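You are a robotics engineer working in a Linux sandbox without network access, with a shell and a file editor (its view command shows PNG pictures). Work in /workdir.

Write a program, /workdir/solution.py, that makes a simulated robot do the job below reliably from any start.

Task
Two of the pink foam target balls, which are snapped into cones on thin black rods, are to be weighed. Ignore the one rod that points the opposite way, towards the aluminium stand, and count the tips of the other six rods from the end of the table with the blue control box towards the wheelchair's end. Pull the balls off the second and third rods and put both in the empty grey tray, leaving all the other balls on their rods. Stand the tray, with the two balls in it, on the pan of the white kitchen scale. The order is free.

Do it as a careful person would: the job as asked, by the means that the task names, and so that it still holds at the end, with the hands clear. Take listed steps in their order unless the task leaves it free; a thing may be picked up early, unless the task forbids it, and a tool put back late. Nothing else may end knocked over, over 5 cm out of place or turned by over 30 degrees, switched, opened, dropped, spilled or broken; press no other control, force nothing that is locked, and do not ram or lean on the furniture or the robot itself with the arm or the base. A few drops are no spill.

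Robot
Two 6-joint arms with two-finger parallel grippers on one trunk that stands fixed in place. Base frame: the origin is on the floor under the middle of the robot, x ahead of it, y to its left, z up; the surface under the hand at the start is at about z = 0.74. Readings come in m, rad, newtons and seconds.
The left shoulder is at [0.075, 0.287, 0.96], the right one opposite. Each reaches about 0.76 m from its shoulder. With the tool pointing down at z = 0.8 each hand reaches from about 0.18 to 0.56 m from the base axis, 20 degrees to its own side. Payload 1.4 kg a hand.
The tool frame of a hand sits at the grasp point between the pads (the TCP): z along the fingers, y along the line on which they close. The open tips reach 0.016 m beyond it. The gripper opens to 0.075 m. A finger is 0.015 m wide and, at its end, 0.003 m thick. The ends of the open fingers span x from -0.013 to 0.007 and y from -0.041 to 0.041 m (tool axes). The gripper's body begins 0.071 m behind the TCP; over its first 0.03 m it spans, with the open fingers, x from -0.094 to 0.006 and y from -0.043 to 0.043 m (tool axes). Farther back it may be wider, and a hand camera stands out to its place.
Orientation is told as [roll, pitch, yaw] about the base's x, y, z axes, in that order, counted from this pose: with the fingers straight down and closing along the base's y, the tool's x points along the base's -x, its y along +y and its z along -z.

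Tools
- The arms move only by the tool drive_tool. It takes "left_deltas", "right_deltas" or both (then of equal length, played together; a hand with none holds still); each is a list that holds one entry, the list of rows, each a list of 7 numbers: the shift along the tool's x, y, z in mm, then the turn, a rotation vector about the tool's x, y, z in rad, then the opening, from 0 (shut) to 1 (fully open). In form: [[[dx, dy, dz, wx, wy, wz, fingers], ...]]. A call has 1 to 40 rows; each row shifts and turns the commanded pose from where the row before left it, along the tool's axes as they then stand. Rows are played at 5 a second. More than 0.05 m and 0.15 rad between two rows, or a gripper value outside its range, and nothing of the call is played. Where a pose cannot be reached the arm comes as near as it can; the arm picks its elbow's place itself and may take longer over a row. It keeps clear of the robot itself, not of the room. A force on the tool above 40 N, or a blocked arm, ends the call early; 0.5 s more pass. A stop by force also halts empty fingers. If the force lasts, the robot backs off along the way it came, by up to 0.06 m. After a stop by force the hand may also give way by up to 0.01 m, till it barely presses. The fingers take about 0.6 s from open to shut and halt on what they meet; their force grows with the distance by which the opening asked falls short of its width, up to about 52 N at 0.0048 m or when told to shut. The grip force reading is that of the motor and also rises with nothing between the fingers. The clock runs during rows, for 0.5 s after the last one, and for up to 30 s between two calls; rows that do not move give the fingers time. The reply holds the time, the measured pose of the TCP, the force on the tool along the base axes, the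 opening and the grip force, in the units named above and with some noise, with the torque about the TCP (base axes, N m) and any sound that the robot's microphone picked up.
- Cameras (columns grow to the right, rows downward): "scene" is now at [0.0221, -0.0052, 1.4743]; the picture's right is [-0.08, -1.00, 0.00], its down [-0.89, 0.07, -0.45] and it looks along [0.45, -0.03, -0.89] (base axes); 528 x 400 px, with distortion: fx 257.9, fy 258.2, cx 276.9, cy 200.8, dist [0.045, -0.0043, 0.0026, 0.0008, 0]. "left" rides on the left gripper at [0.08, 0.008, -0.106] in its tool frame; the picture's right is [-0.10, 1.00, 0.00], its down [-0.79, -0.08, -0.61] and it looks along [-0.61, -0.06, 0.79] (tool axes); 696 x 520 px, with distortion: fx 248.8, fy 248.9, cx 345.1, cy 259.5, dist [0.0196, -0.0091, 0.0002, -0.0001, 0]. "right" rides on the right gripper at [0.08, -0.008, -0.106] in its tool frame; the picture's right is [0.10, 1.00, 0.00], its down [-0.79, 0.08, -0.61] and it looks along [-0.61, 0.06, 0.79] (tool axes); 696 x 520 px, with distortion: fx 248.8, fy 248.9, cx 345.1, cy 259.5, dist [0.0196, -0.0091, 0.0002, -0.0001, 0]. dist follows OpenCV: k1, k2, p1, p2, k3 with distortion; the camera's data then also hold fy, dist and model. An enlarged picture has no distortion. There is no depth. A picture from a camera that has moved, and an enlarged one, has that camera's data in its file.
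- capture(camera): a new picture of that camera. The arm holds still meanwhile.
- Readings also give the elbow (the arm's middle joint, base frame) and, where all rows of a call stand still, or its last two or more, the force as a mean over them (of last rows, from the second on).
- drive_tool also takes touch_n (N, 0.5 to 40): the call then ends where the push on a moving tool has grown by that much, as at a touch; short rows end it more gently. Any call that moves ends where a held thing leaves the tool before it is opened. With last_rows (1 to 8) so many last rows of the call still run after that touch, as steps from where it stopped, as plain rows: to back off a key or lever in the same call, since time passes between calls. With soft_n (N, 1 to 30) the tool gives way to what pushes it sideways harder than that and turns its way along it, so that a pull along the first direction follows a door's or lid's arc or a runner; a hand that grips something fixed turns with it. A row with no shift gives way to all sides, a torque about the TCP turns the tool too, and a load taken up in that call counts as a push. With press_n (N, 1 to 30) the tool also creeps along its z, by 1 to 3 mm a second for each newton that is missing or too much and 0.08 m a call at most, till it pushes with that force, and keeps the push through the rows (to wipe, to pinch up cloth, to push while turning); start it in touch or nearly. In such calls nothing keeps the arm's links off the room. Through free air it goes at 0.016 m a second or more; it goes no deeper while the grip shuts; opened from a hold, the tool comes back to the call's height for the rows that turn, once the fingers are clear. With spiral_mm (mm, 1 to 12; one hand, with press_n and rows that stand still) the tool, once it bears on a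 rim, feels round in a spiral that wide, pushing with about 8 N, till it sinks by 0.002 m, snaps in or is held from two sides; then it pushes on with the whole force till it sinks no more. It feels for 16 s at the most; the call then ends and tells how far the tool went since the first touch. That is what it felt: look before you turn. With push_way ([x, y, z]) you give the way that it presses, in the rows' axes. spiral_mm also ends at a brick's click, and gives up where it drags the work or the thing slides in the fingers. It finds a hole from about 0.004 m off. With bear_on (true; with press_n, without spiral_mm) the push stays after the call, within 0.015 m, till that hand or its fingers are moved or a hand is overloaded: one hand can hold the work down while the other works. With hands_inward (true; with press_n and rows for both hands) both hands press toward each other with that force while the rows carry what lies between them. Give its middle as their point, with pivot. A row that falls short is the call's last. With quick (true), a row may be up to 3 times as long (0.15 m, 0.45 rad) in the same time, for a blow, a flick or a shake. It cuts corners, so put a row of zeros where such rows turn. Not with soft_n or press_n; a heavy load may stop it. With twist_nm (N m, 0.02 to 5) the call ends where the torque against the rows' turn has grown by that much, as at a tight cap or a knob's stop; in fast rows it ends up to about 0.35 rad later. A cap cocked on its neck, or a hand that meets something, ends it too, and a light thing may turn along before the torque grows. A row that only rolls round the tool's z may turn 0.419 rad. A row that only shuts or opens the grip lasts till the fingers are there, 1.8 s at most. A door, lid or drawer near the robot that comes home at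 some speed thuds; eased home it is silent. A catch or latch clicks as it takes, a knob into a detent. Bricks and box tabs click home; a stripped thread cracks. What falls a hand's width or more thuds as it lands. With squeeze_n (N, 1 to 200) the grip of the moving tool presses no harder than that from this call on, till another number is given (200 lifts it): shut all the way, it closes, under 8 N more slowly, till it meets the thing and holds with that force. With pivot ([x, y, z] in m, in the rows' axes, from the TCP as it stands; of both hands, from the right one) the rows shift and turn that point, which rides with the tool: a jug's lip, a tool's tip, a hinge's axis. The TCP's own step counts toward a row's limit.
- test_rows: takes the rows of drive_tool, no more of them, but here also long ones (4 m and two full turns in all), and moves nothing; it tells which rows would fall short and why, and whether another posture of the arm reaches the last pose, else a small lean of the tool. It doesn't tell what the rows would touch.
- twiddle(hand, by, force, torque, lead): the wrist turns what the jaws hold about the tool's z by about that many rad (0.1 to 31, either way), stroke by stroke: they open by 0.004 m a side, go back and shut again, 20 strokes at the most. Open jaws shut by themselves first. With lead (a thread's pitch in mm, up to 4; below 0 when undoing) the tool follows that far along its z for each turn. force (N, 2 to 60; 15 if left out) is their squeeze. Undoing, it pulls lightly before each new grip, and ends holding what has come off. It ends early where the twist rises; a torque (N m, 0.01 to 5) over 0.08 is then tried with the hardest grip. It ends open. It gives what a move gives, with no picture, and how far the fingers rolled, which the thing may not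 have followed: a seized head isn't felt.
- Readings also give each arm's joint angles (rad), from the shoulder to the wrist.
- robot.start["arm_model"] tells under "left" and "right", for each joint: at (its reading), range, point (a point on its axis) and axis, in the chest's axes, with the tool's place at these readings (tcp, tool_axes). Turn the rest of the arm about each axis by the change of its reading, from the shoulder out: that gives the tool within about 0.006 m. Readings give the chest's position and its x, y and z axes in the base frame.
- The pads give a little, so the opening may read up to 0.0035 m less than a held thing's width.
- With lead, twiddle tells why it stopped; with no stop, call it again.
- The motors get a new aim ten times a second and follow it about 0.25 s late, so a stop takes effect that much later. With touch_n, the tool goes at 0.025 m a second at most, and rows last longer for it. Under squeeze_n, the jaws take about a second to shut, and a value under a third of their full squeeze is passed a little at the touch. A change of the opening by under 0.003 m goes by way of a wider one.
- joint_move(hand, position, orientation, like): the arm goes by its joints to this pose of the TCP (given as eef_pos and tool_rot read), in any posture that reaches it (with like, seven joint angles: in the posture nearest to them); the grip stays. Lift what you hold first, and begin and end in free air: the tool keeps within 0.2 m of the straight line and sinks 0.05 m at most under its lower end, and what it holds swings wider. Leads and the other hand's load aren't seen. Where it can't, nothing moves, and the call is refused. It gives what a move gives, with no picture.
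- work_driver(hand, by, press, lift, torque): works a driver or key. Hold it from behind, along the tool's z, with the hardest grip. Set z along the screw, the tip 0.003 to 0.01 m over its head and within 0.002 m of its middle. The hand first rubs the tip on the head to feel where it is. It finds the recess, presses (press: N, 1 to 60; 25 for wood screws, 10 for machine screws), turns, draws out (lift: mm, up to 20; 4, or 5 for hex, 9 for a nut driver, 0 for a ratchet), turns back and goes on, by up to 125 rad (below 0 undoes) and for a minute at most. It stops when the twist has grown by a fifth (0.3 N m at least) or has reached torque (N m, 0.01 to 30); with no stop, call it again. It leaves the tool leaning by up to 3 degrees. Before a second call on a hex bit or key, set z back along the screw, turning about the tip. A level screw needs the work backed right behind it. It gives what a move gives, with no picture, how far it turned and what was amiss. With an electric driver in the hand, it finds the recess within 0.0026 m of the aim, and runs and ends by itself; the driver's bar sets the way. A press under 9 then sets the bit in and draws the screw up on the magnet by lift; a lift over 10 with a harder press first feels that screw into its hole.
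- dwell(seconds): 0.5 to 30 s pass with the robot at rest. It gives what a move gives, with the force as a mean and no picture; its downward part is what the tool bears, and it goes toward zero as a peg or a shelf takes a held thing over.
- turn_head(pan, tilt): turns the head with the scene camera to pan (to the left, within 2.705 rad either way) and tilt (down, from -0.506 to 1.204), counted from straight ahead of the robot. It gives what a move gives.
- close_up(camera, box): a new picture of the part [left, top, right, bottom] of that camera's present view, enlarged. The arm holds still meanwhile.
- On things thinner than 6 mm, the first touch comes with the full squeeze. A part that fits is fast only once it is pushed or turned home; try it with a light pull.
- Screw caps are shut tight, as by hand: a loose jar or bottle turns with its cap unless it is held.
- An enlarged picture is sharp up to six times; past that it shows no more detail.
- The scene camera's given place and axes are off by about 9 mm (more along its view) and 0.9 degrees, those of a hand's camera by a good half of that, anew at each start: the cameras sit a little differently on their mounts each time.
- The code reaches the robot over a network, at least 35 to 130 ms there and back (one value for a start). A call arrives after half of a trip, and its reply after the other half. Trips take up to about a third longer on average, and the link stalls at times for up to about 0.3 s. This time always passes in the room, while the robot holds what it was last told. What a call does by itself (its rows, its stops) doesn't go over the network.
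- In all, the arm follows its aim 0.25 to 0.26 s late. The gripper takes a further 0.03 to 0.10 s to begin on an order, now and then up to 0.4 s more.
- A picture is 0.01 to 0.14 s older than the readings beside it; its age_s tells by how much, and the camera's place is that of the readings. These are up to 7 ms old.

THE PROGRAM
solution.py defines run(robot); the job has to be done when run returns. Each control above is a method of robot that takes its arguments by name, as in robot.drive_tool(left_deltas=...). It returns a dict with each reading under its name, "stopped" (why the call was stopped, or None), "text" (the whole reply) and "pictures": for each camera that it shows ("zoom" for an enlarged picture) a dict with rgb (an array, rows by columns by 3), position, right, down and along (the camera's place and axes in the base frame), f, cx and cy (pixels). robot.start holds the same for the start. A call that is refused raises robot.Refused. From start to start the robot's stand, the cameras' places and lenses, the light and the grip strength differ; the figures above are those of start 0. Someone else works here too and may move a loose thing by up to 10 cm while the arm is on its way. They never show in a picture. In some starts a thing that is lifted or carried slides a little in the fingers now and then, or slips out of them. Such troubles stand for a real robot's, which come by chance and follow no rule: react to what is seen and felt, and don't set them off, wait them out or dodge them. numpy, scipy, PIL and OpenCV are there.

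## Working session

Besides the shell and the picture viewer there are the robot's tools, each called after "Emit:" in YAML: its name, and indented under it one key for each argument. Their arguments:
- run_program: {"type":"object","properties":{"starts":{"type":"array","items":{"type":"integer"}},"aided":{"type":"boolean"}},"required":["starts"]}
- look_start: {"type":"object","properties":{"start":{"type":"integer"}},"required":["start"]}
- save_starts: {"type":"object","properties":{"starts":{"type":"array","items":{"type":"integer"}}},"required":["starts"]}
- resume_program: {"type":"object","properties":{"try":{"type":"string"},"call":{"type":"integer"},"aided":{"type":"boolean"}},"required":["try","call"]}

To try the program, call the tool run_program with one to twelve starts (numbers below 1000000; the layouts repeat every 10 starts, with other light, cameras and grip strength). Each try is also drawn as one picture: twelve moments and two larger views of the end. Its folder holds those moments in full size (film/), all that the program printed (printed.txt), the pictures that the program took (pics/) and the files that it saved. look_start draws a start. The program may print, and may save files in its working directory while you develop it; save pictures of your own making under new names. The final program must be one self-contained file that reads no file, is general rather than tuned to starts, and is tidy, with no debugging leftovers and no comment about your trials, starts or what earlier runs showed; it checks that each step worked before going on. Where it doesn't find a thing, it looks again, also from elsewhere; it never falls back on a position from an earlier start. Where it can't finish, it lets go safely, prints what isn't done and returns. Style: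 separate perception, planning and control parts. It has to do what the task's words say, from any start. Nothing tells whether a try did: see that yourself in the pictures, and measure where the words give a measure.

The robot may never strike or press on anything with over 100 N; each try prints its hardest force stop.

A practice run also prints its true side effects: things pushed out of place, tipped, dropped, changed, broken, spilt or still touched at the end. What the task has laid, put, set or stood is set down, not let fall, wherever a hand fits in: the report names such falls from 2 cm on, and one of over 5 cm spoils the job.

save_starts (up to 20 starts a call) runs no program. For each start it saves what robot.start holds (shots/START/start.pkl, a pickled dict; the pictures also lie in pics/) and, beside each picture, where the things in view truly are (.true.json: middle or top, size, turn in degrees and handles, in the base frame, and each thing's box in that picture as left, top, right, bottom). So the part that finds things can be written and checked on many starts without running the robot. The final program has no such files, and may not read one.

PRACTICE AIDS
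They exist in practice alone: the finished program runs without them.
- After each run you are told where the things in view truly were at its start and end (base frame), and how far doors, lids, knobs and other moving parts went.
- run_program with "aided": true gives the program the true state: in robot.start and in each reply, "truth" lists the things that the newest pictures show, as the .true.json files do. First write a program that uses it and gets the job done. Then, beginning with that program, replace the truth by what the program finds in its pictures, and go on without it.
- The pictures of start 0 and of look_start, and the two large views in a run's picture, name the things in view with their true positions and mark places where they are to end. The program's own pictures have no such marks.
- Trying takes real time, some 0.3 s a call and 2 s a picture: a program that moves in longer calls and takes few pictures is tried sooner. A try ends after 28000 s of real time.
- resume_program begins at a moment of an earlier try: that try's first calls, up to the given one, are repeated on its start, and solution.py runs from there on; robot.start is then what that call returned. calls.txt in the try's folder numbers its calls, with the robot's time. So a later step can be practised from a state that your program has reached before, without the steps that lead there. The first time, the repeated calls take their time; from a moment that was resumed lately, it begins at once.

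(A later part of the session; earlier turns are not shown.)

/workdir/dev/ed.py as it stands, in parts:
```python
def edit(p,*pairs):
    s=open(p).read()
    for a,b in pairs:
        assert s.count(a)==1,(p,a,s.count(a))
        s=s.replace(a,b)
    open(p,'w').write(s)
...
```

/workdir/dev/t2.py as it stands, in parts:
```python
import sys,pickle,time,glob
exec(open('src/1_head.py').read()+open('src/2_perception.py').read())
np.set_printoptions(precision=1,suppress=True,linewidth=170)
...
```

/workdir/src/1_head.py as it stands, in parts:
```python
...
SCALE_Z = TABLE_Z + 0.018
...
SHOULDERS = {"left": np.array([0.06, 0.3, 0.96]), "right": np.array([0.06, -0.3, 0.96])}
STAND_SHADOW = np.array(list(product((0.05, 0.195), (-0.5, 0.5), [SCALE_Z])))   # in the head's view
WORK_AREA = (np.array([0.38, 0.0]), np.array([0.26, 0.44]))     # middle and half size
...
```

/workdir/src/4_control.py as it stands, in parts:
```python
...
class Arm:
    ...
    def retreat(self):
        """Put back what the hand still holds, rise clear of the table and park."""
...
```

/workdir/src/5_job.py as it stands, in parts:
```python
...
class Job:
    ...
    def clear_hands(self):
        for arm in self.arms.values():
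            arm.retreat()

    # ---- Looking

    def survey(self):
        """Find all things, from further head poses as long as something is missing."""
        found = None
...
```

```bash
cd /workdir && cat dev/ed.py dev/mkfaults.py dev/build.py dev/ev.py && ls dev runs
```

```text
def edit(p,*pairs):
    s=open(p).read()
    for a,b in pairs:
        assert s.count(a)==1,(p,a,s.count(a))
        s=s.replace(a,b)
    open(p,'w').write(s)
def between(p,a,b,new):
    s=open(p).read(); i=s.index(a); j=s.index(b,i) if b else len(s)
    open(p,'w').write(s[:i]+new+s[j:])
import pickle,sys,subprocess
T=eval(sys.argv[1]); out={}
for s,f in T.items():
    st=pickle.load(open(f'shots/{s}/start.pkl','rb')); out[tuple(st['left_eef_pos'])+tuple(st['right_eef_pos'])]=f
subprocess.run(['python','dev/build.py','trace'])
open('solution.py','a').write(open('dev/faults.py').read().replace('__TABLE__',repr(out)))
import sys,glob
s=''.join(open(f).read().rstrip('\n')+'\n\n\n' for f in sorted(glob.glob('/workdir/src/[1-5]_*.py'))).rstrip('\n')+'\n'
open('/workdir/dev/prog.py','w').write(s)
if len(sys.argv)>1: s+='\n\n'+''.join(open(f'/workdir/dev/{n}.py').read() for n in sys.argv[1:])
open('/workdir/solution.py','w').write(s)
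# summary of dev runs: python dev/ev.py 007
import sys,glob,pickle,re,numpy as np
for d in sorted(glob.glob(f'runs/{sys.argv[1]}_start*')):
    pr=open(d+'/printed.txt').read().strip().replace('\n',' | ')[:400]
    s=open(d+'/say.txt').read()
    ag=[float(x) for x in re.findall(r'agree ([\d.]+)',s)]
    print(d[5:],'minagree',min(ag),'trayNone',s.count('find_tray None'),'scaleNone',s.count('find_scale None'),'|',pr)
dev:
an1.py
an2.py
build.py
cases007.pkl
ed.py
ev.py
faults.py
lib0.py
lint.py
m.png
mkfaults.py
mont.py
per1.py
prog.py
prog_old.py
slips.py
t1.py
t10.py
t11.py
t12.py
t13.py
t14.py
t15.py
t16.py
t2.py
t3.py
t4.py
t5.py
t6.py
t7.py
t8.py
t9.py
trace.py

runs:
002_start1
003_start0
004_start1
004_start11
004_start2
004_start3
005_start1
006_start0
006_start1
006_start2
007_start3
007_start4
007_start5
007_start6
007_start7
007_start8
008_start3
008_start5
008_start6
008_start8
009_start10
009_start12
009_start13
009_start14
```

```bash
cd /workdir && cat dev/faults.py dev/trace.py && python - <<'E'
import sys; sys.path.insert(0,'dev')
from ed import *
edit('src/1_head.py',("product((0.05, 0.195), (-0.5, 0.5), [SCALE_Z])))   # in the head's view","product((0.05, 0.202), (-0.5, 0.5), [SCALE_Z])))   # in the head's view"))
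edit('src/5_job.py',("""        for arm in self.arms.values():
            arm.retreat()
""","""        for arm in self.arms.values():
            try:
                arm.retreat()
            except Setback as setback:
                print(f"Setback: {setback}.")
                arm.retreat()
"""))
E
```

```text
# dev-only fault injection, chosen by the start's first reading
_FAULTS = __TABLE__
_run2 = run
def run(robot):
    key = min(_FAULTS, key=lambda k: norm(np.array(k) - np.r_[robot.start['left_eef_pos'], robot.start['right_eef_pos']]))
    faults = [list(f) for f in _FAULTS[key]]
    _say('FAULTS', faults)
    drive = Arm.drive
    def faulty(arm, aim, speed, **o):
        drive(arm, aim, speed, **o)
        for f in faults:
            if f[0] in ('dropball', 'droptray') and arm.load and (arm.width > 0.01) == (f[0] == 'dropball') and arm.side == f[1] and eval(f[2], dict(x=arm.pose.position[0], y=arm.pose.position[1], z=arm.pose.position[2])):
                faults.remove(f); _say('INJECT', f)
                arm.robot.drive_tool(**{f'{arm.side}_deltas': [[[0, 0, 0, 0, 0, 0, 1.0 if f[0] == 'dropball' else 0.2]] * 3]})
                if f[0] == 'droptray':
                    arm.load = None; arm.opening = 0.015
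                    raise Setback('injected drop')
                return drive(arm, aim, speed) or drive(arm, aim, speed)
    Arm.drive = faulty
    step = Job.take_next_step; count = [0]
    def stale(job):
        count[0] += 1
        for f in faults:
            if f[0] in ('tray', 'scale') and f[1] == count[0]:
                sc = job.scene; _say('INJECT', f)
                if f[0] == 'tray': job.scene = sc.with_tray(sc.tray @ Pose.level(*f[2]))
                else: job.scene = replace(sc, scale=sc.scale @ Pose.level(*f[2]))
        return step(job)
    Job.take_next_step = stale
    _run2(robot)
import pickle as _pk, traceback as _tb
np.set_printoptions(precision=1, suppress=True, linewidth=220)
_LOG = []
def _say(*a):
    with open('say.txt', 'a') as f: print(*a, file=f)
def _f(p):
    if isinstance(p, Pose):
        if p.axes[2, 2] > 0: return f"{p.position*1000} yaw {np.degrees(p.yaw):.1f} tilt {np.degrees(p.tilt):.1f}"
        return f"{p.position*1000} rpy {np.degrees(Rotation.from_matrix(p.axes@FINGERS_DOWN).as_euler('xyz'))}"
    if isinstance(p, np.ndarray): return str(p*1000) if p.ndim == 1 else 'M'
    if isinstance(p, (list, tuple)): return '(' + ', '.join(_f(x) for x in p) + ')'
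    if isinstance(p, float): return f'{p:.3f}'
    return str(p)[:60]
class _Spy:
    def __init__(s, r):
        s._r = r; s.start = r.start; s.Refused = r.Refused; _LOG.append(('start', {}, r.start)); s.known = {}
    def __getattr__(s, name):
        def call(**k):
            o = getattr(s._r, name)(**k); _LOG.append((name, k, o)); n = len(_LOG) - 1
            if name == 'drive_tool':
                h = 'left' if 'left_deltas' in k else 'right'
                _say(f"#{n} t={o['time']} {h[0]} {np.array(o[h+'_eef_pos'])*1000} rot {np.degrees(o[h+'_tool_rot'])} F {np.array(o[h+'_ft_force'])} w {o[h+'_width']*1000:.1f} g {o[h+'_grip_force']}", o['stopped'] or '', o.get('heard', ''))
            elif name != 'turn_head':
                out = []
                for t in o.get('truth', []):
                    c = t.get('centre')
                    if t['name'] in ('ball tray', 'kitchen scale', 'foam ball') and c:
                        key = (t['name'], tuple(c), t.get('yaw') if t['name'] != 'foam ball' else 0, t.get('tilt') if t['name'] != 'foam ball' else 0)
                        if key not in s.known: s.known[key] = 1; out.append(key)
                _say(f"#{n} {name} {k['camera']}", out or '')
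            return o
        return call
def _wrap(name, owner=None):
    fn = getattr(owner, name) if owner else globals()[name]
    def w(*a, **k):
        try: r = fn(*a, **k)
        except Exception as e:
            _say('   !', name, repr(e)); raise
        if name == 'find_tray' and r: _say('   find_tray', _f(r), 'agree %.2f' % fit_tray(a[0], r, (0.003,), k.get('keep_plane', False))[1])
        elif name == 'find_scene': _say('   scene', r and (_f(r.tray), _f(r.scale), _f(r.balls), len(r.balls_in_tray), r.tray_on_pan))
        elif name == 'measure_eye': _say('   eye', _f(a[1].eye))
        else: _say('  ', name, _f(r))
        return r
    if owner: setattr(owner, name, staticmethod(w) if name == 'sight_ball' else w)
    else: globals()[name] = w
for _n in ('find_tray', 'find_scale', 'plan_pick', 'plan_release', 'plan_pinch', 'find_rod_heading'): _wrap(_n)
for _n in ('find_scene', 'sight_ball', 'measure_eye', 'fetch_ball', 'stand_tray_on_scale'): _wrap(_n, Job)
for _n in ('grip', 'pull', 'lift', 'lower', 'release', 'home_in', 'put_back'): _wrap(_n, Arm)
_run = run
def run(robot):
    try: _run(_Spy(robot))
    finally: _pk.dump(_LOG, open('log.pkl', 'wb'))
```

```bash
cd /workdir && python dev/mkfaults.py "{10:[('droptray','left','y>0.16')],11:[('droptray','left','y>0.08')],15:[('scale',3,(0.05,0.06,0,0.25))],16:[('tray',3,(0.05,-0.06,0,0.3))],17:[('tray',1,(0.03,0.08,0,-0.3)),('scale',3,(-0.06,-0.06,0,-0.2))]}" && python dev/lint.py
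```

```text
unused set()
undefined set()
long [] lines 1408
```

Emit:
run_program:
  starts: [10,11,15,16,17]
  aided: true

```text
start 10: the program ran to its end; ended at 174 s after 165 calls; force stops 0; side effects: none; picture: runs/010_start10/film.png
truly, at the start (base frame, m): fifth target rod middle [0.617, -0.127, 0.774], turned to 0.0 degrees (shut 0.0, open 8.0); second target rod middle [0.602, 0.054, 0.774], turned to 0.0 degrees (shut 0.0, open 8.0); ball tray middle [0.3, -0.13, 0.757], turned 0.0 degrees; kitchen scale pan top [0.298, 0.17, 0.758], turned -90.0 degrees; kitchen scale middle [0.28, 0.17, 0.749], turned -90.0 degrees; kitchen scale tare button middle [0.194, 0.115, 0.759], slid to -0.0 (shut 0.0, open 0.002); foam ball middle [0.526, 0.049, 0.772], turned -87.0 degrees; foam ball middle [0.558, -0.142, 0.773], turned -75.0 degrees; foam ball middle [0.515, -0.338, 0.77], turned -53.0 degrees; fourth target rod middle [0.597, -0.277, 0.772], turned to 0.0 degrees (shut 0.0, open 8.0); foam ball middle [0.52, -0.427, 0.783], turned -57.0 degrees; foam ball middle [0.691, 0.163, 0.772], turned -83.0 degrees; sixth target rod middle [0.597, -0.377, 0.783], turned to 0.0 degrees (shut 0.0, open 8.0)
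truly, at the end (base frame, m): fifth target rod middle [0.617, -0.127, 0.775], turned to 0.0 degrees (shut 0.0, open 8.0); second target rod middle [0.602, 0.054, 0.773], turned to -0.0 degrees (shut 0.0, open 8.0); ball tray middle [0.305, 0.169, 0.775], turned 0.0 degrees; kitchen scale pan top [0.298, 0.17, 0.758], turned -90.0 degrees; foam ball middle [0.303, 0.15, 0.793], turned 165.0 degrees; foam ball middle [0.52, -0.427, 0.783], turned -57.0 degrees; kitchen scale middle [0.28, 0.17, 0.749], turned -90.0 degrees; foam ball middle [0.515, -0.338, 0.77], turned -53.0 degrees; tumbler middle [0.495, 0.58, 0.786], turned -90.0 degrees; foam ball middle [0.277, 0.094, 0.794], turned -14.0 degrees; kitchen scale tare button middle [0.194, 0.115, 0.759], slid to -0.0 (shut 0.0, open 0.002); sixth target rod middle [0.597, -0.377, 0.783], turned to 0.0 degrees (shut 0.0, open 8.0); lid middle [0.63, 0.58, 0.9], turned -60.0 degrees; fourth target rod middle [0.597, -0.277, 0.772], turned to 0.0 degrees (shut 0.0, open 8.0)
truly, parts that move: fifth target rod turns from 0 (shut) to 8 (open) degrees: 0 at the start, 0 to 0.7 on the way, 0 at the end; second target rod turns from 0 (shut) to 8 (open) degrees: 0 at the start, -0.2 to 0.2 on the way, -0 at the end; kitchen scale tare button slides from 0 (shut) to 2 (open) mm: -0 at the start, -0 to -0 on the way, -0 at the end; fourth target rod turns from 0 (shut) to 8 (open) degrees: 0 at the start, 0 to 0 on the way, 0 at the end; sixth target rod turns from 0 (shut) to 8 (open) degrees: 0 at the start, 0 to 0 on the way, 0 at the end; first target rod turns from 0 (shut) to 8 (open) degrees: -0 at the start, -0 to -0 on the way, -0 at the end; fifth servo bracket turns from -1 (shut) to 90 (open) degrees: -1.4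 at the start, -1.5 to -1.1 on the way, -1.1 at the end; second servo bracket turns from -1 (shut) to 90 (open) degrees: -1.2 at the start, -1.6 to 0.3 on the way, -1.4 at the end
Setback: injected drop.
Done.

start 11: the program ran to its end; ended at 195 s after 186 calls; force stops 0; side effects: none; picture: runs/010_start11/film.png
truly, at the start (base frame, m): fifth target rod middle [0.667, -0.127, 0.774], turned to 0.0 degrees (shut 0.0, open 8.0); second target rod middle [0.652, 0.054, 0.774], turned to 0.0 degrees (shut 0.0, open 8.0); ball tray middle [0.35, -0.13, 0.757], turned 0.0 degrees; kitchen scale pan top [0.348, 0.17, 0.758], turned -90.0 degrees; kitchen scale tare button middle [0.244, 0.115, 0.759], slid to -0.0 (shut 0.0, open 0.002); kitchen scale middle [0.33, 0.17, 0.749], turned -90.0 degrees; foam ball middle [0.57, -0.427, 0.783], turned -57.0 degrees; foam ball middle [0.565, -0.338, 0.77], turned -53.0 degrees; foam ball middle [0.576, 0.049, 0.772], turned -87.0 degrees; sixth target rod middle [0.647, -0.376, 0.783], turned to 0.0 degrees (shut 0.0, open 8.0)
truly, at the end (base frame, m): fifth target rod middle [0.667, -0.127, 0.774], turned to 0.0 degrees (shut 0.0, open 8.0); second target rod middle [0.652, 0.054, 0.777], turned to 0.0 degrees (shut 0.0, open 8.0); ball tray middle [0.358, 0.169, 0.775], turned 1.0 degrees; kitchen scale pan top [0.348, 0.17, 0.758], turned -90.0 degrees; kitchen scale middle [0.33, 0.17, 0.749], turned -90.0 degrees; kitchen scale tare button middle [0.244, 0.115, 0.759], slid to -0.0 (shut 0.0, open 0.002); foam ball middle [0.57, -0.427, 0.783], turned -57.0 degrees; foam ball middle [0.317, 0.091, 0.793], turned 141.0 degrees; foam ball middle [0.565, -0.338, 0.77], turned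 -53.0 degrees; tumbler middle [0.545, 0.58, 0.786], turned -90.0 degrees; foam ball middle [0.384, 0.093, 0.794], turned -18.0 degrees
truly, parts that move: fifth target rod turns from 0 (shut) to 8 (open) degrees: 0 at the start, -0.2 to 0 on the way, 0 at the end; second target rod turns from 0 (shut) to 8 (open) degrees: 0 at the start, 0 to 0.3 on the way, 0 at the end; kitchen scale tare button slides from 0 (shut) to 2 (open) mm: -0 at the start, -0 to -0 on the way, -0 at the end; sixth target rod turns from 0 (shut) to 8 (open) degrees: 0 at the start, 0 to 0 on the way, 0 at the end; first target rod turns from 0 (shut) to 8 (open) degrees: -0 at the start, -0 to -0 on the way, -0 at the end; fourth target rod turns from 0 (shut) to 8 (open) degrees: 0 at the start, 0 to 0 on the way, 0 at the end; fifth servo bracket turns from -1 (shut) to 90 (open) degrees: -1.4 at the start, -1.7 to -1.4 on the way, -1.4 at the end; second servo bracket turns from -1 (shut) to 90 (open) degrees: -1.2 at the start, -1.5 to -0.5 on the way, -0.5 at the end
Setback: injected drop.
Done.

start 15: the program ran to its end; ended at 149 s after 152 calls; force stops 0; side effects: none; picture: runs/010_start15/film.png
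truly, at the start (base frame, m): fifth target rod middle [0.617, -0.077, 0.774], turned to 0.0 degrees (shut 0.0, open 8.0); second target rod middle [0.602, 0.104, 0.774], turned to 0.0 degrees (shut 0.0, open 8.0); ball tray middle [0.3, -0.08, 0.757], turned 0.0 degrees; kitchen scale pan top [0.298, 0.22, 0.758], turned -90.0 degrees; kitchen scale middle [0.28, 0.22, 0.749], turned -90.0 degrees; kitchen scale tare button middle [0.194, 0.165, 0.759], slid to -0.0 (shut 0.0, open 0.002); foam ball middle [0.526, 0.099, 0.772], turned -87.0 degrees; foam ball middle [0.52, -0.377, 0.783], turned -57.0 degrees; foam ball middle [0.515, -0.288, 0.77], turned -53.0 degrees; sixth target rod middle [0.597, -0.327, 0.783], turned to 0.0 degrees (shut 0.0, open 8.0); foam ball middle [0.558, -0.092, 0.773], turned -75.0 degrees; fourth target rod middle [0.597, -0.227, 0.772], turned to 0.0 degrees (shut 0.0, open 8.0); foam ball middle [0.691, 0.213, 0.772], turned -83.0 degrees
truly, at the end (base frame, m): fifth target rod middle [0.617, -0.077, 0.774], turned to 0.0 degrees (shut 0.0, open 8.0); second target rod middle [0.602, 0.104, 0.773], turned to -0.0 degrees (shut 0.0, open 8.0); ball tray middle [0.298, 0.218, 0.775], turned -1.0 degrees; foam ball middle [0.296, 0.266, 0.793], turned -150.0 degrees; foam ball middle [0.274, 0.181, 0.794], turned -53.0 degrees; kitchen scale middle [0.28, 0.22, 0.749], turned -90.0 degrees; foam ball middle [0.52, -0.377, 0.783], turned -57.0 degrees; kitchen scale tare button middle [0.194, 0.165, 0.759], slid to -0.0 (shut 0.0, open 0.002); foam ball middle [0.515, -0.288, 0.77], turned -53.0 degrees; tumbler middle [0.495, 0.63, 0.786], turned -90.0 degrees; sixth target rod middle [0.597, -0.327, 0.783], turned to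 0.0 degrees (shut 0.0, open 8.0); lid middle [0.63, 0.63, 0.9], turned -60.0 degrees
truly, parts that move: fifth target rod turns from 0 (shut) to 8 (open) degrees: 0 at the start, -0.3 to 0 on the way, 0 at the end; second target rod turns from 0 (shut) to 8 (open) degrees: 0 at the start, -0.1 to 0.1 on the way, -0 at the end; kitchen scale tare button slides from 0 (shut) to 2 (open) mm: -0 at the start, -0 to -0 on the way, -0 at the end; sixth target rod turns from 0 (shut) to 8 (open) degrees: 0 at the start, 0 to 0 on the way, 0 at the end; fourth target rod turns from 0 (shut) to 8 (open) degrees: 0 at the start, 0 to 0 on the way, 0 at the end; first target rod turns from 0 (shut) to 8 (open) degrees: -0 at the start, -0 to -0 on the way, -0 at the end; fifth servo bracket turns from -1 (shut) to 90 (open) degrees: -1.4 at the start, -1.6 to -1.4 on the way, -1.4 at the end; second servo bracket turns from -1 (shut) to 90 (open) degrees: -1.2 at the start, -1.5 to -0.3 on the way, -1.3 at the end
Done.

start 16: the program ran to its end; ended at 161 s after 157 calls; force stops 0; side effects: none; picture: runs/010_start16/film.png
truly, at the start (base frame, m): fifth target rod middle [0.617, -0.127, 0.774], turned to 0.0 degrees (shut 0.0, open 8.0); second target rod middle [0.602, 0.054, 0.774], turned to 0.0 degrees (shut 0.0, open 8.0); ball tray middle [0.3, -0.13, 0.757], turned 0.0 degrees; kitchen scale pan top [0.298, 0.17, 0.758], turned -90.0 degrees; kitchen scale middle [0.28, 0.17, 0.749], turned -90.0 degrees; kitchen scale tare button middle [0.194, 0.115, 0.759], slid to -0.0 (shut 0.0, open 0.002); foam ball middle [0.526, 0.049, 0.772], turned -87.0 degrees; foam ball middle [0.558, -0.142, 0.773], turned -75.0 degrees; foam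 ball middle [0.515, -0.338, 0.77], turned -53.0 degrees; fourth target rod middle [0.597, -0.277, 0.772], turned to 0.0 degrees (shut 0.0, open 8.0); foam ball middle [0.52, -0.427, 0.783], turned -57.0 degrees
truly, at the end (base frame, m): fifth target rod middle [0.617, -0.127, 0.774], turned to 0.0 degrees (shut 0.0, open 8.0); second target rod middle [0.602, 0.054, 0.773], turned to -0.0 degrees (shut 0.0, open 8.0); ball tray middle [0.302, 0.167, 0.775], turned 0.0 degrees; kitchen scale pan top [0.298, 0.17, 0.758], turned -90.0 degrees; foam ball middle [0.256, 0.155, 0.793], turned 74.0 degrees; foam ball middle [0.52, -0.427, 0.783], turned -57.0 degrees; kitchen scale middle [0.28, 0.17, 0.749], turned -90.0 degrees; foam ball middle [0.515, -0.338, 0.77], turned -53.0 degrees; tumbler middle [0.495, 0.58, 0.786], turned -90.0 degrees; foam ball middle [0.256, 0.092, 0.794], turned -41.0 degrees; kitchen scale tare button middle [0.194, 0.115, 0.759], slid to -0.0 (shut 0.0, open 0.002); sixth target rod middle [0.597, -0.377, 0.783], turned to 0.0 degrees (shut 0.0, open 8.0); lid middle [0.63, 0.58, 0.9], turned -60.0 degrees; fourth target rod middle [0.597, -0.277, 0.772], turned to 0.0 degrees (shut 0.0, open 8.0)
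truly, parts that move: fifth target rod turns from 0 (shut) to 8 (open) degrees: 0 at the start, -0.2 to 0 on the way, 0 at the end; second target rod turns from 0 (shut) to 8 (open) degrees: 0 at the start, -0.5 to 0 on the way, -0 at the end; kitchen scale tare button slides from 0 (shut) to 2 (open) mm: -0 at the start, -0 to -0 on the way, -0 at the end; fourth target rod turns from 0 (shut) to 8 (open) degrees: 0 at the start, 0 to 0 on the way, 0 at the end; sixth target rod turns from 0 (shut) to 8 (open) degrees: 0 at the start, 0 to 0 on the way, 0 at the end; first target rod turns from 0 (shut) to 8 (open) degrees: -0 at the start, -0 to -0 on the way, -0 at the end; fifth servo bracket turns from -1 (shut) to 90 (open) degrees: -1.4 at the start, -1.4 to -1.4 on the way, -1.4 at the end; second servo bracket turns from -1 (shut) to 90 (open) degrees: -1.2 at the start, -1.7 to 0.8 on the way, -1.4 at the end
Done.

start 17: the program ran to its end; ended at 165 s after 154 calls; force stops 0; side effects: none; picture: runs/010_start17/film.png
truly, at the start (base frame, m): fifth target rod middle [0.667, -0.127, 0.774], turned to 0.0 degrees (shut 0.0, open 8.0); second target rod middle [0.652, 0.054, 0.774], turned to 0.0 degrees (shut 0.0, open 8.0); ball tray middle [0.35, -0.13, 0.757], turned 0.0 degrees; kitchen scale pan top [0.348, 0.17, 0.758], turned -90.0 degrees; kitchen scale tare button middle [0.244, 0.115, 0.759], slid to -0.0 (shut 0.0, open 0.002); kitchen scale middle [0.33, 0.17, 0.749], turned -90.0 degrees; foam ball middle [0.576, 0.049, 0.772], turned -87.0 degrees; foam ball middle [0.57, -0.427, 0.783], turned -57.0 degrees; foam ball middle [0.565, -0.338, 0.77], turned -53.0 degrees; sixth target rod middle [0.647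, -0.376, 0.783], turned to 0.0 degrees (shut 0.0, open 8.0); foam ball middle [0.608, -0.142, 0.773], turned -75.0 degrees
truly, at the end (base frame, m): fifth target rod middle [0.667, -0.127, 0.774], turned to -0.0 degrees (shut 0.0, open 8.0); second target rod middle [0.652, 0.054, 0.773], turned to 0.0 degrees (shut 0.0, open 8.0); ball tray middle [0.346, 0.17, 0.775], turned 0.0 degrees; kitchen scale pan top [0.348, 0.17, 0.758], turned -90.0 degrees; foam ball middle [0.32, 0.207, 0.793], turned -148.0 degrees; kitchen scale middle [0.33, 0.17, 0.749], turned -90.0 degrees; foam ball middle [0.372, 0.131, 0.794], turned -65.0 degrees; foam ball middle [0.57, -0.427, 0.783], turned -57.0 degrees; kitchen scale tare button middle [0.244, 0.115, 0.759], slid to -0.0 (shut 0.0, open 0.002); foam ball middle [0.565, -0.338, 0.77], turned -53.0 degrees; tumbler middle [0.545, 0.58, 0.786], turned -90.0 degrees
truly, parts that move: fifth target rod turns from 0 (shut) to 8 (open) degrees: 0 at the start, 0 to 0.3 on the way, -0 at the end; second target rod turns from 0 (shut) to 8 (open) degrees: 0 at the start, 0 to 0.4 on the way, 0 at the end; kitchen scale tare button slides from 0 (shut) to 2 (open) mm: -0 at the start, -0 to -0 on the way, -0 at the end; sixth target rod turns from 0 (shut) to 8 (open) degrees: 0 at the start, 0 to 0 on the way, 0 at the end; first target rod turns from 0 (shut) to 8 (open) degrees: -0 at the start, -0 to -0 on the way, -0 at the end; fourth target rod turns from 0 (shut) to 8 (open) degrees: 0 at the start, 0 to 0 on the way, 0 at the end; fifth servo bracket turns from -1 (shut) to 90 (open) degrees: -1.4 at the start, -1.4 to -1.4 on the way, -1.4 at the end; second servo bracket turns from -1 (shut) to 90 (open) degrees: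 -1.2 at the start, -1.3 to 0.4 on the way, -1.3 at the end
Done.
```

```bash
cd /workdir && python dev/ev.py 010 && sed -n '/plan_pinch/,$p' runs/010_start11/say.txt | cut -c1-230 | head -150
```

```text
010_start10 minagree 0.68 trayNone 0 scaleNone 1 | Setback: injected drop. | Done.
010_start11 minagree 0.68 trayNone 0 scaleNone 0 | Setback: injected drop. | Done.
010_start15 minagree 0.79 trayNone 0 scaleNone 0 | Done.
010_start16 minagree 0.82 trayNone 0 scaleNone 1 | Done.
010_start17 minagree 0.78 trayNone 0 scaleNone 1 | Done.
   plan_pinch (left, [348.2 -22.8 770. ] rpy [ 0.   0.  -0.9])
#103 t=116.8 l [350.  -20.8 873.3] rot [-0.6  3.1 -0.9] F [-8.9  9.  -1.5] w 29.6 g 0.0  
#104 t=118.2 l [350.6 -25.2 845.1] rot [-1.   2.6 -0.9] F [ 1.9 -0.8  1.6] w 29.6 g 0.0  
#105 capture left 
   find_tray [ 348.6 -118.   735.3] yaw -1.9 tilt 2.3 agree 0.98
   plan_pinch (left, [347.5 -14.  768.8] rpy [ 0.  -0.  -1.9])
#106 t=120.2 l [346.3 -17.4 804.1] rot [ 0.8  2.9 -1.1] F [ 2.9 -2.9  1.3] w 29.6 g 0.0  
#107 t=121.0 l [345.  -14.1 799.9] rot [ 1.4  3.5 -1.8] F [-4.1  3.4  1.5] w 29.6 g 0.1  
#108 t=121.8 l [347.  -13.7 799.3] rot [ 1.7  2.7 -1.8] F [ 1.9 -1.5 -0.2] w 29.6 g 0.1  
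#109 t=122.8 l [346.9 -13.3 799.2] rot [ 1.8  2.8 -1.8] F [-5.6  4.3 -0.2] w 29.6 g 0.0  
#110 t=123.6 l [347.1 -14.  800. ] rot [ 1.7  2.7 -1.8] F [ 4.3 -3.1 -0.8] w 29.6 g 0.0  
#111 capture left 
   find_tray [ 347.6 -121.6  739.3] yaw -2.0 tilt 0.5 agree 0.98
#112 t=125.2 l [351.8 -15.5 775.1] rot [ 1.4  2.5 -1.9] F [-4.4  3.2  1.2] w 29.6 g 0.0  
#113 t=126.2 l [351.8 -15.1 772.7] rot [ 1.2  2.3 -1.9] F [ 0.2 -0.7  1. ] w 29.6 g 0.1  
#114 t=127.0 l [348.9 -12.6 768.3] rot [ 1.9  3.  -1.9] F [-2.8  1.5  0.8] w 29.6 g 0.1  
#115 capture left 
   find_tray [ 348.4 -120.9  740.6] yaw -1.9 tilt 0.8 agree 0.97
   home_in None
#116 t=128.2 l [348.7 -13.  768.3] rot [ 1.8  3.  -1.8] F [-1.2  0.6  1.3] w 2.6 g 53.0  
#117 t=129.0 l [348.7 -13.  768.3] rot [ 1.8  3.  -1.8] F [-0.9  1.3  1.7] w 2.6 g 52.8  
   grip None
#118 t=130.5 l [339.5  -4.4 788.3] rot [ 4.1  5.2 -1.8] F [-1.   0.  -5.2] w 2.6 g 52.4  
#119 t=131.5 l [347.  -10.5 801.8] rot [ 2.9  3.8 -1.8] F [-2.5  3.4 -4. ] w 2.6 g 52.9  
#120 t=132.3 l [350.6 -13.9 807.3] rot [ 1.8  2.8 -1.8] F [-1.7  1.4 -1.5] w 2.6 g 52.6  
   lift None
#121 capture left [('ball tray', (0.351, -0.13, 0.795), 0.0, 1), ('foam ball', (0.326, -0.091, 0.813), 0, 0), ('foam ball', (0.377, -0.171, 0.814), 0, 0)]
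   find_tray [ 349.7 -121.7  780.9] yaw -2.2 tilt 0.4 agree 0.97
#122 close_up scene 
   find_tray [ 350.5 -130.5  779.8] yaw -1.0 tilt 0.4 agree 0.94
   find_scale [333. 167. 758.] yaw -0.9 tilt 0.0
#123 t=134.3 l [350.4  29.  806.9] rot [ 1.7  2.8 -1.8] F [ 6.2 -5.5 -3. ] w 2.6 g 53.3  
#124 t=136.0 l [352.1  77.9 807.2] rot [ 1.2  2.5 -1.6] F [ 5.  -3.7 -2.4] w 2.6 g 53.3  
#125 t=136.8 l [352.1  77.  806.3] rot [ 1.1  2.3 -1.7] F [ 3.  -1.9 -0.9] w 2.6 g 53.0  
#126 capture left [('ball tray', (0.355, -0.038, 0.796), 0.0, 1), ('foam ball', (0.329, 0.001, 0.813), 0, 0), ('foam ball', (0.38, -0.078, 0.815), 0, 0)]
   find_tray [351.8 -30.7 780.6] yaw -2.0 tilt 0.4 agree 0.97
#127 close_up scene [('foam ball', (0.329, 0.002, 0.813), 0, 0)]
   find_tray [355.  -39.8 779.5] yaw -0.9 tilt 0.4 agree 0.91
   find_scale [333. 167. 758.] yaw -0.9 tilt 0.0
#128 t=138.8 l [350.9 120.2 806.3] rot [ 1.   2.6 -1.6] F [ 4.7 -1.7 -3.5] w 2.6 g 53.1  
INJECT ['droptray', 'left', 'y>0.08']
#129 t=140.3 l [352.2 119.5 808.6] rot [ 0.6  2.1 -2. ] F [ 3.4 -1.5 -1.4] w 14.6 g 0.1  
   ! stand_tray_on_scale Setback('injected drop')
#130 t=141.3 l [352.1 119.7 837.5] rot [ 0.6  2.1 -2. ] F [-1.2 -1.1 -1.3] w 14.6 g 0.0  
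#131 t=142.3 l [351.  118.4 871.1] rot [ 0.5  2.7 -1.9] F [-0.9  0.4 -2.6] w 14.6 g 0.0  
#132 t=145.3 l [ 251.   416.6 1001. ] rot [1.7 3.5 0.2] F [-2.3 -1.8 -1.9] w 75.0 g 0.1  
#134 capture scene [('ball tray', (0.353, 0.005, 0.768), 0.0, 5), ('foam ball', (0.31, -0.074, 0.778), 0, 0), ('foam ball', (0.378, -0.073, 0.779), 0, 0)]
#135 close_up scene 
   find_tray [352.1   3.7 755.5] yaw 0.0 tilt 6.6 agree 0.84
   find_scale [333. 167. 758.] yaw -0.9 tilt 0.0
   scene ('[352.1   3.7 755.5] yaw 0.0 tilt 6.6', '[333. 167. 758.] yaw -0.9 tilt 0.0', '([372.4 -73.4 790.6], [305.7 -73.1 790.6], [ 560.  -340.7  772. ], [ 575.  -437.7  772. ], [742.1 155.7 772. ], [ 750.9 -371.   772. ])', 2, 
   plan_pinch (left, [350.4 107.7 797.3] rpy [6.3 1.9 0. ])
#136 t=150.4 l [350.3 105.  899.4] rot [7.9 5.6 0.3] F [-7.5  5.6 -2.1] w 29.8 g 0.1  
#137 t=151.8 l [352.  105.5 870.6] rot [7.9 5.5 0.5] F [-0.2  0.   1.1] w 29.8 g 0.0  
#138 capture left 
   find_tray [350.7  13.4 751.5] yaw -2.5 tilt 5.2 agree 0.94
   plan_pinch (left, [352.  118.3 791.2] rpy [ 5.2 -0.3 -2.5])
#139 t=153.1 l [350.7 118.3 854.4] rot [ 7.7  4.5 -1.5] F [ 6.  -4.   0.6] w 29.8 g 0.0  
#140 t=153.9 l [352.4 118.7 859.4] rot [ 7.3  3.6 -1.8] F [ 4.3 -4.3 -0.5] w 29.8 g 0.0  
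#141 capture left 
   find_tray [350.2  12.1 750.8] yaw -2.7 tilt 4.6 agree 0.90
#142 t=155.6 l [354.3 117.7 830.1] rot [ 6.3  2.3 -2.2] F [ 2.7 -2.3  1.1] w 29.8 g 0.0  
#143 t=156.4 l [352.  118.2 825.2] rot [ 6.6  2.7 -2.3] F [-0.5  1.   1.8] w 29.8 g 0.0  
#144 t=157.2 l [351.3 118.5 823. ] rot [ 6.6  3.1 -2.3] F [-2.5  1.2  1. ] w 29.8 g 0.1  
#145 capture left 
   find_tray [349.5  12.  749.9] yaw -2.6 tilt 4.7 agree 0.82
#146 t=159.2 l [352.6 116.8 789.3] rot [ 6.5  2.9 -2.4] F [ 1.2 -1.2  2.3] w 29.8 g 0.0  
#147 capture left 
   find_tray [349.1  11.9 750. ] yaw -2.8 tilt 4.7 agree 0.79
   home_in None
#148 t=160.8 l [352.4 116.6 788.8] rot [ 6.5  2.9 -2.4] F [ 1.1 -0.3  2.8] w 2.6 g 53.0  
#149 t=161.6 l [352.4 116.7 788.8] rot [ 6.5  2.9 -2.4] F [ 0.5 -0.8  1.9] w 2.6 g 52.8  
   grip None
#150 t=162.8 l [344.8 121.7 798. ] rot [ 7.8  5.  -2.3] F [-1.6  1.4 -3.5] w 2.6 g 52.6  
#151 t=163.8 l [350.2 119.9 807.3] rot [ 7.3  3.5 -2.3] F [ 0.8 -1.1 -4. ] w 2.6 g 53.0  
#152 t=164.7 l [352.1 117.9 809.7] rot [ 6.9  3.  -2.4] F [-1.1  1.8 -2.4] w 2.6 g 53.3  
   lift None
#153 capture left [('ball tray', (0.352, 0.005, 0.788), -1.0, 6), ('foam ball', (0.376, -0.073, 0.798), 0, 0), ('foam ball', (0.309, -0.073, 0.797), 0, 0)]
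   find_tray [347.5  10.1 768.6] yaw -3.4 tilt 4.7 agree 0.87
#154 close_up scene 
   find_tray [352.3   3.9 774. ] yaw -2.7 tilt 4.7 agree 0.70
   find_scale [333. 167. 758.] yaw -0.9 tilt 0.0
#155 t=166.4 l [350.8 118.6 808.1] rot [ 2.7  4.  -0.8] F [-2.4  0.4 -1.6] w 2.6 g 52.6  
#156 t=167.2 l [351.6 119.6 808. ] rot [ 2.6  4.1 -0.9] F [-0.9 -0.6 -1.5] w 2.6 g 52.9  
#157 t=168.0 l [352.2 120.9 807.6] rot [ 2.2  4.2 -1.4] F [-1.9  0.7 -0.7] w 2.6 g 53.5  
#158 t=168.8 l [352.2 120.5 807.4] rot [ 2.2  4.1 -1.2] F [ 1.  -1.  -0.3] w 2.6 g 53.2  
#159 t=169.7 l [349.1 121.7 805.9] rot [ 2.5  4.7 -1. ] F [-1.3  1.3 -1. ] w 2.6 g 53.3  
#160 capture left [('ball tray', (0.351, 0.008, 0.792), 1.0, 2), ('foam ball', (0.378, -0.069, 0.807), 0, 0), ('foam ball', (0.31, -0.07, 0.809), 0, 0)]
   find_tray [346.   11.2 775.3] yaw -1.8 tilt 1.6 agree 0.88
#161 close_up scene [('foam ball', (0.378, -0.068, 0.807), 0, 0)]
   find_tray [348.8   4.8 780.8] yaw -0.7 tilt 1.6 agree 0.80
   find_scale [333. 167. 758.] yaw -0.9 tilt 0.0
#162 t=172.0 l [346.2 164.3 798.3] rot [ 2.4  5.3 -0.7] F [ 3.  -2.7 -2. ] w 2.6 g 52.9  
#163 t=173.6 l [350.1 210.2 801.3] rot [ 2.3  3.3 -1.4] F [ 3.7 -1.2 -2.6] w 2.6 g 53.3  
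#164 capture left [('ball tray', (0.352, 0.098, 0.787), 0.0, 2), ('foam ball', (0.378, 0.021, 0.803), 0, 0), ('foam ball', (0.31, 0.02, 0.802), 0, 0)]
   find_tray [347.8  99.8 769.9] yaw -2.5 tilt 0.7 agree 0.90
#165 close_up scene 
   find_tray [351.5  94.3 775.4] yaw -1.6 tilt 0.7 agree 0.68
   find_scale [333. 167. 758.] yaw -0.9 tilt 0.0
#166 t=175.4 l [351.6 245.4 804.3] rot [ 2.1  3.4 -1.3] F [ 3.3 -1.2 -3.1] w 2.6 g 52.8  
#167 t=176.8 l [351.2 282.9 805.1] rot [ 2.3  3.8 -0.6] F [ 5.1 -0.9 -3.6] w 2.6 g 53.3  
#168 capture left [('ball tray', (0.355, 0.173, 0.79), 1.0, 2), ('foam ball', (0.382, 0.097, 0.805), 0, 0), ('foam ball', (0.315, 0.095, 0.805), 0, 0)]
   find_tray [350.8 175.2 774.5] yaw -0.9 tilt 0.8 agree 0.96
#169 close_up scene 
   find_tray [354.2 167.3 779.9] yaw -0.8 tilt 0.8 agree 0.74
   find_scale [333. 167. 758.] yaw -0.9 tilt 0.0
#170 t=178.3 l [352.2 283.5 803.9] rot [ 2.5  3.4 -0.6] F [ 3.5 -1.7 -0.6] w 2.6 g 52.9  
#171 t=179.3 l [354.1 282.8 802.3] rot [ 2.4  2.8 -0.7] F [-0.3  0.6 -0.3] w 2.6 g 52.6  
#172 t=180.3 l [354.6 282.2 800. ] rot [ 2.4  2.7 -0.8] F [ 0.6 -1.1 -0.4] w 2.6 g 52.8  
#173 t=181.3 l [354.9 282.2 795. ] rot [ 2.4  2.8 -0.8] F [-0.1  0.7 -0.4] w 2.6 g 52.8  
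#174 t=182.4 l [355.  282.3 793. ] rot [ 2.3  2.9 -0.7] F [0.4 0.6 1.5] w 2.6 g 52.8  
#175 t=183.4 l [354.9 281.5 790.1] rot [ 1.9  3.  -0.7] F [-0.1  0.1  1.5] w 2.6 g 53.0  
#176 t=184.4 l [354.2 279.8 786.8] rot [ 1.4  3.  -0.7] F [ 1.3 -0.4  2.5] w 2.6 g 52.9  
#177 t=185.4 l [353.8 278.8 785.2] rot [ 1.2  3.  -0.8] F [-0.3  0.6  4.7] w 2.6 g 53.3  
#178 t=186.5 l [353.8 278.6 785.1] rot [ 1.2  3.  -0.8] F [-1.4  0.6  8.2] w 2.6 g 53.4  
#179 t=187.7 l [353.8 278.5 785.2] rot [ 1.2  3.  -0.8] F [1.4 0.8 4.1] w 2.6 g 53.2  
   lower None
#180 t=188.7 l [353.9 278.7 783.2] rot [ 1.2  2.6 -0.8] F [0.9 0.7 2.1] w 29.6 g 0.1  
   release None
   stand_tray_on_scale None
#181 t=189.9 l [348.6 278.9 822.5] rot [ 1.2  3.5 -0.8] F [-1.2  0.7 -3.2] w 29.6 g 0.0  
#182 t=191.2 l [353.8 279.5 867.9] rot [ 1.1  3.2 -0.6] F [-1.1 -0.5 -2.6] w 29.6 g 0.1  
#183 t=193.4 l [251.1 413.6 997.9] rot [1.4 4.4 0.5] F [ 0.2 -0.5 -3.3] w 75.0 g 0.1  
#185 capture scene [('ball tray', (0.358, 0.169, 0.775), 1.0, 0), ('foam ball', (0.317, 0.091, 0.793), 0, 0), ('foam ball', (0.384, 0.093, 0.794), 0, 0)]
#186 close_up scene 
   find_tray [362.9 167.6 753.9] yaw -0.2 tilt 1.3 agree 0.83
   find_scale [333. 167. 758.] yaw -0.9 tilt 0.0
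   scene ('[362.9 167.6 758. ] yaw -0.2 tilt 0.0', '[333. 167. 758.] yaw -0.9 tilt 0.0', '([386.2  90.8 793.1], [318.5  89.7 793.1], [ 560.  -340.7  772. ], [ 575.  -437.7  772. ], [742.1 155.7 772. ], [ 750.9 -370.9  772. ])', 2,
```

View /workdir/runs/010_start11/film.png

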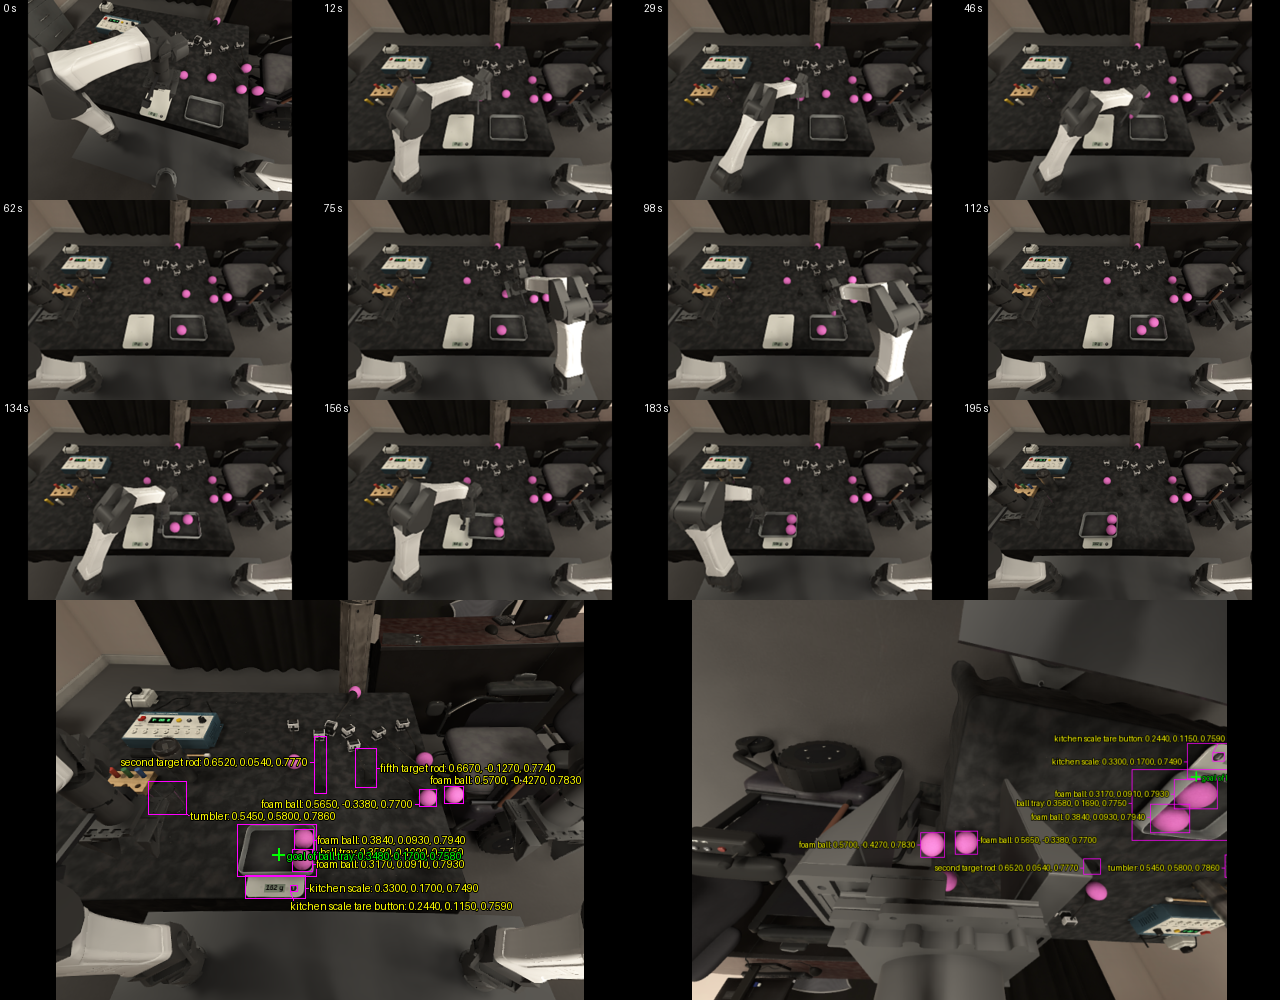

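```bash
cd /workdir && python dev/build.py && python dev/lint.py && tail -5 solution.py
```

```text
unused set()
undefined set()
long [] lines 1408


def run(robot):
    undone = Job(robot).run()
    print("Not done: " + "; ".join(undone) + "." if undone else "Done.")
```

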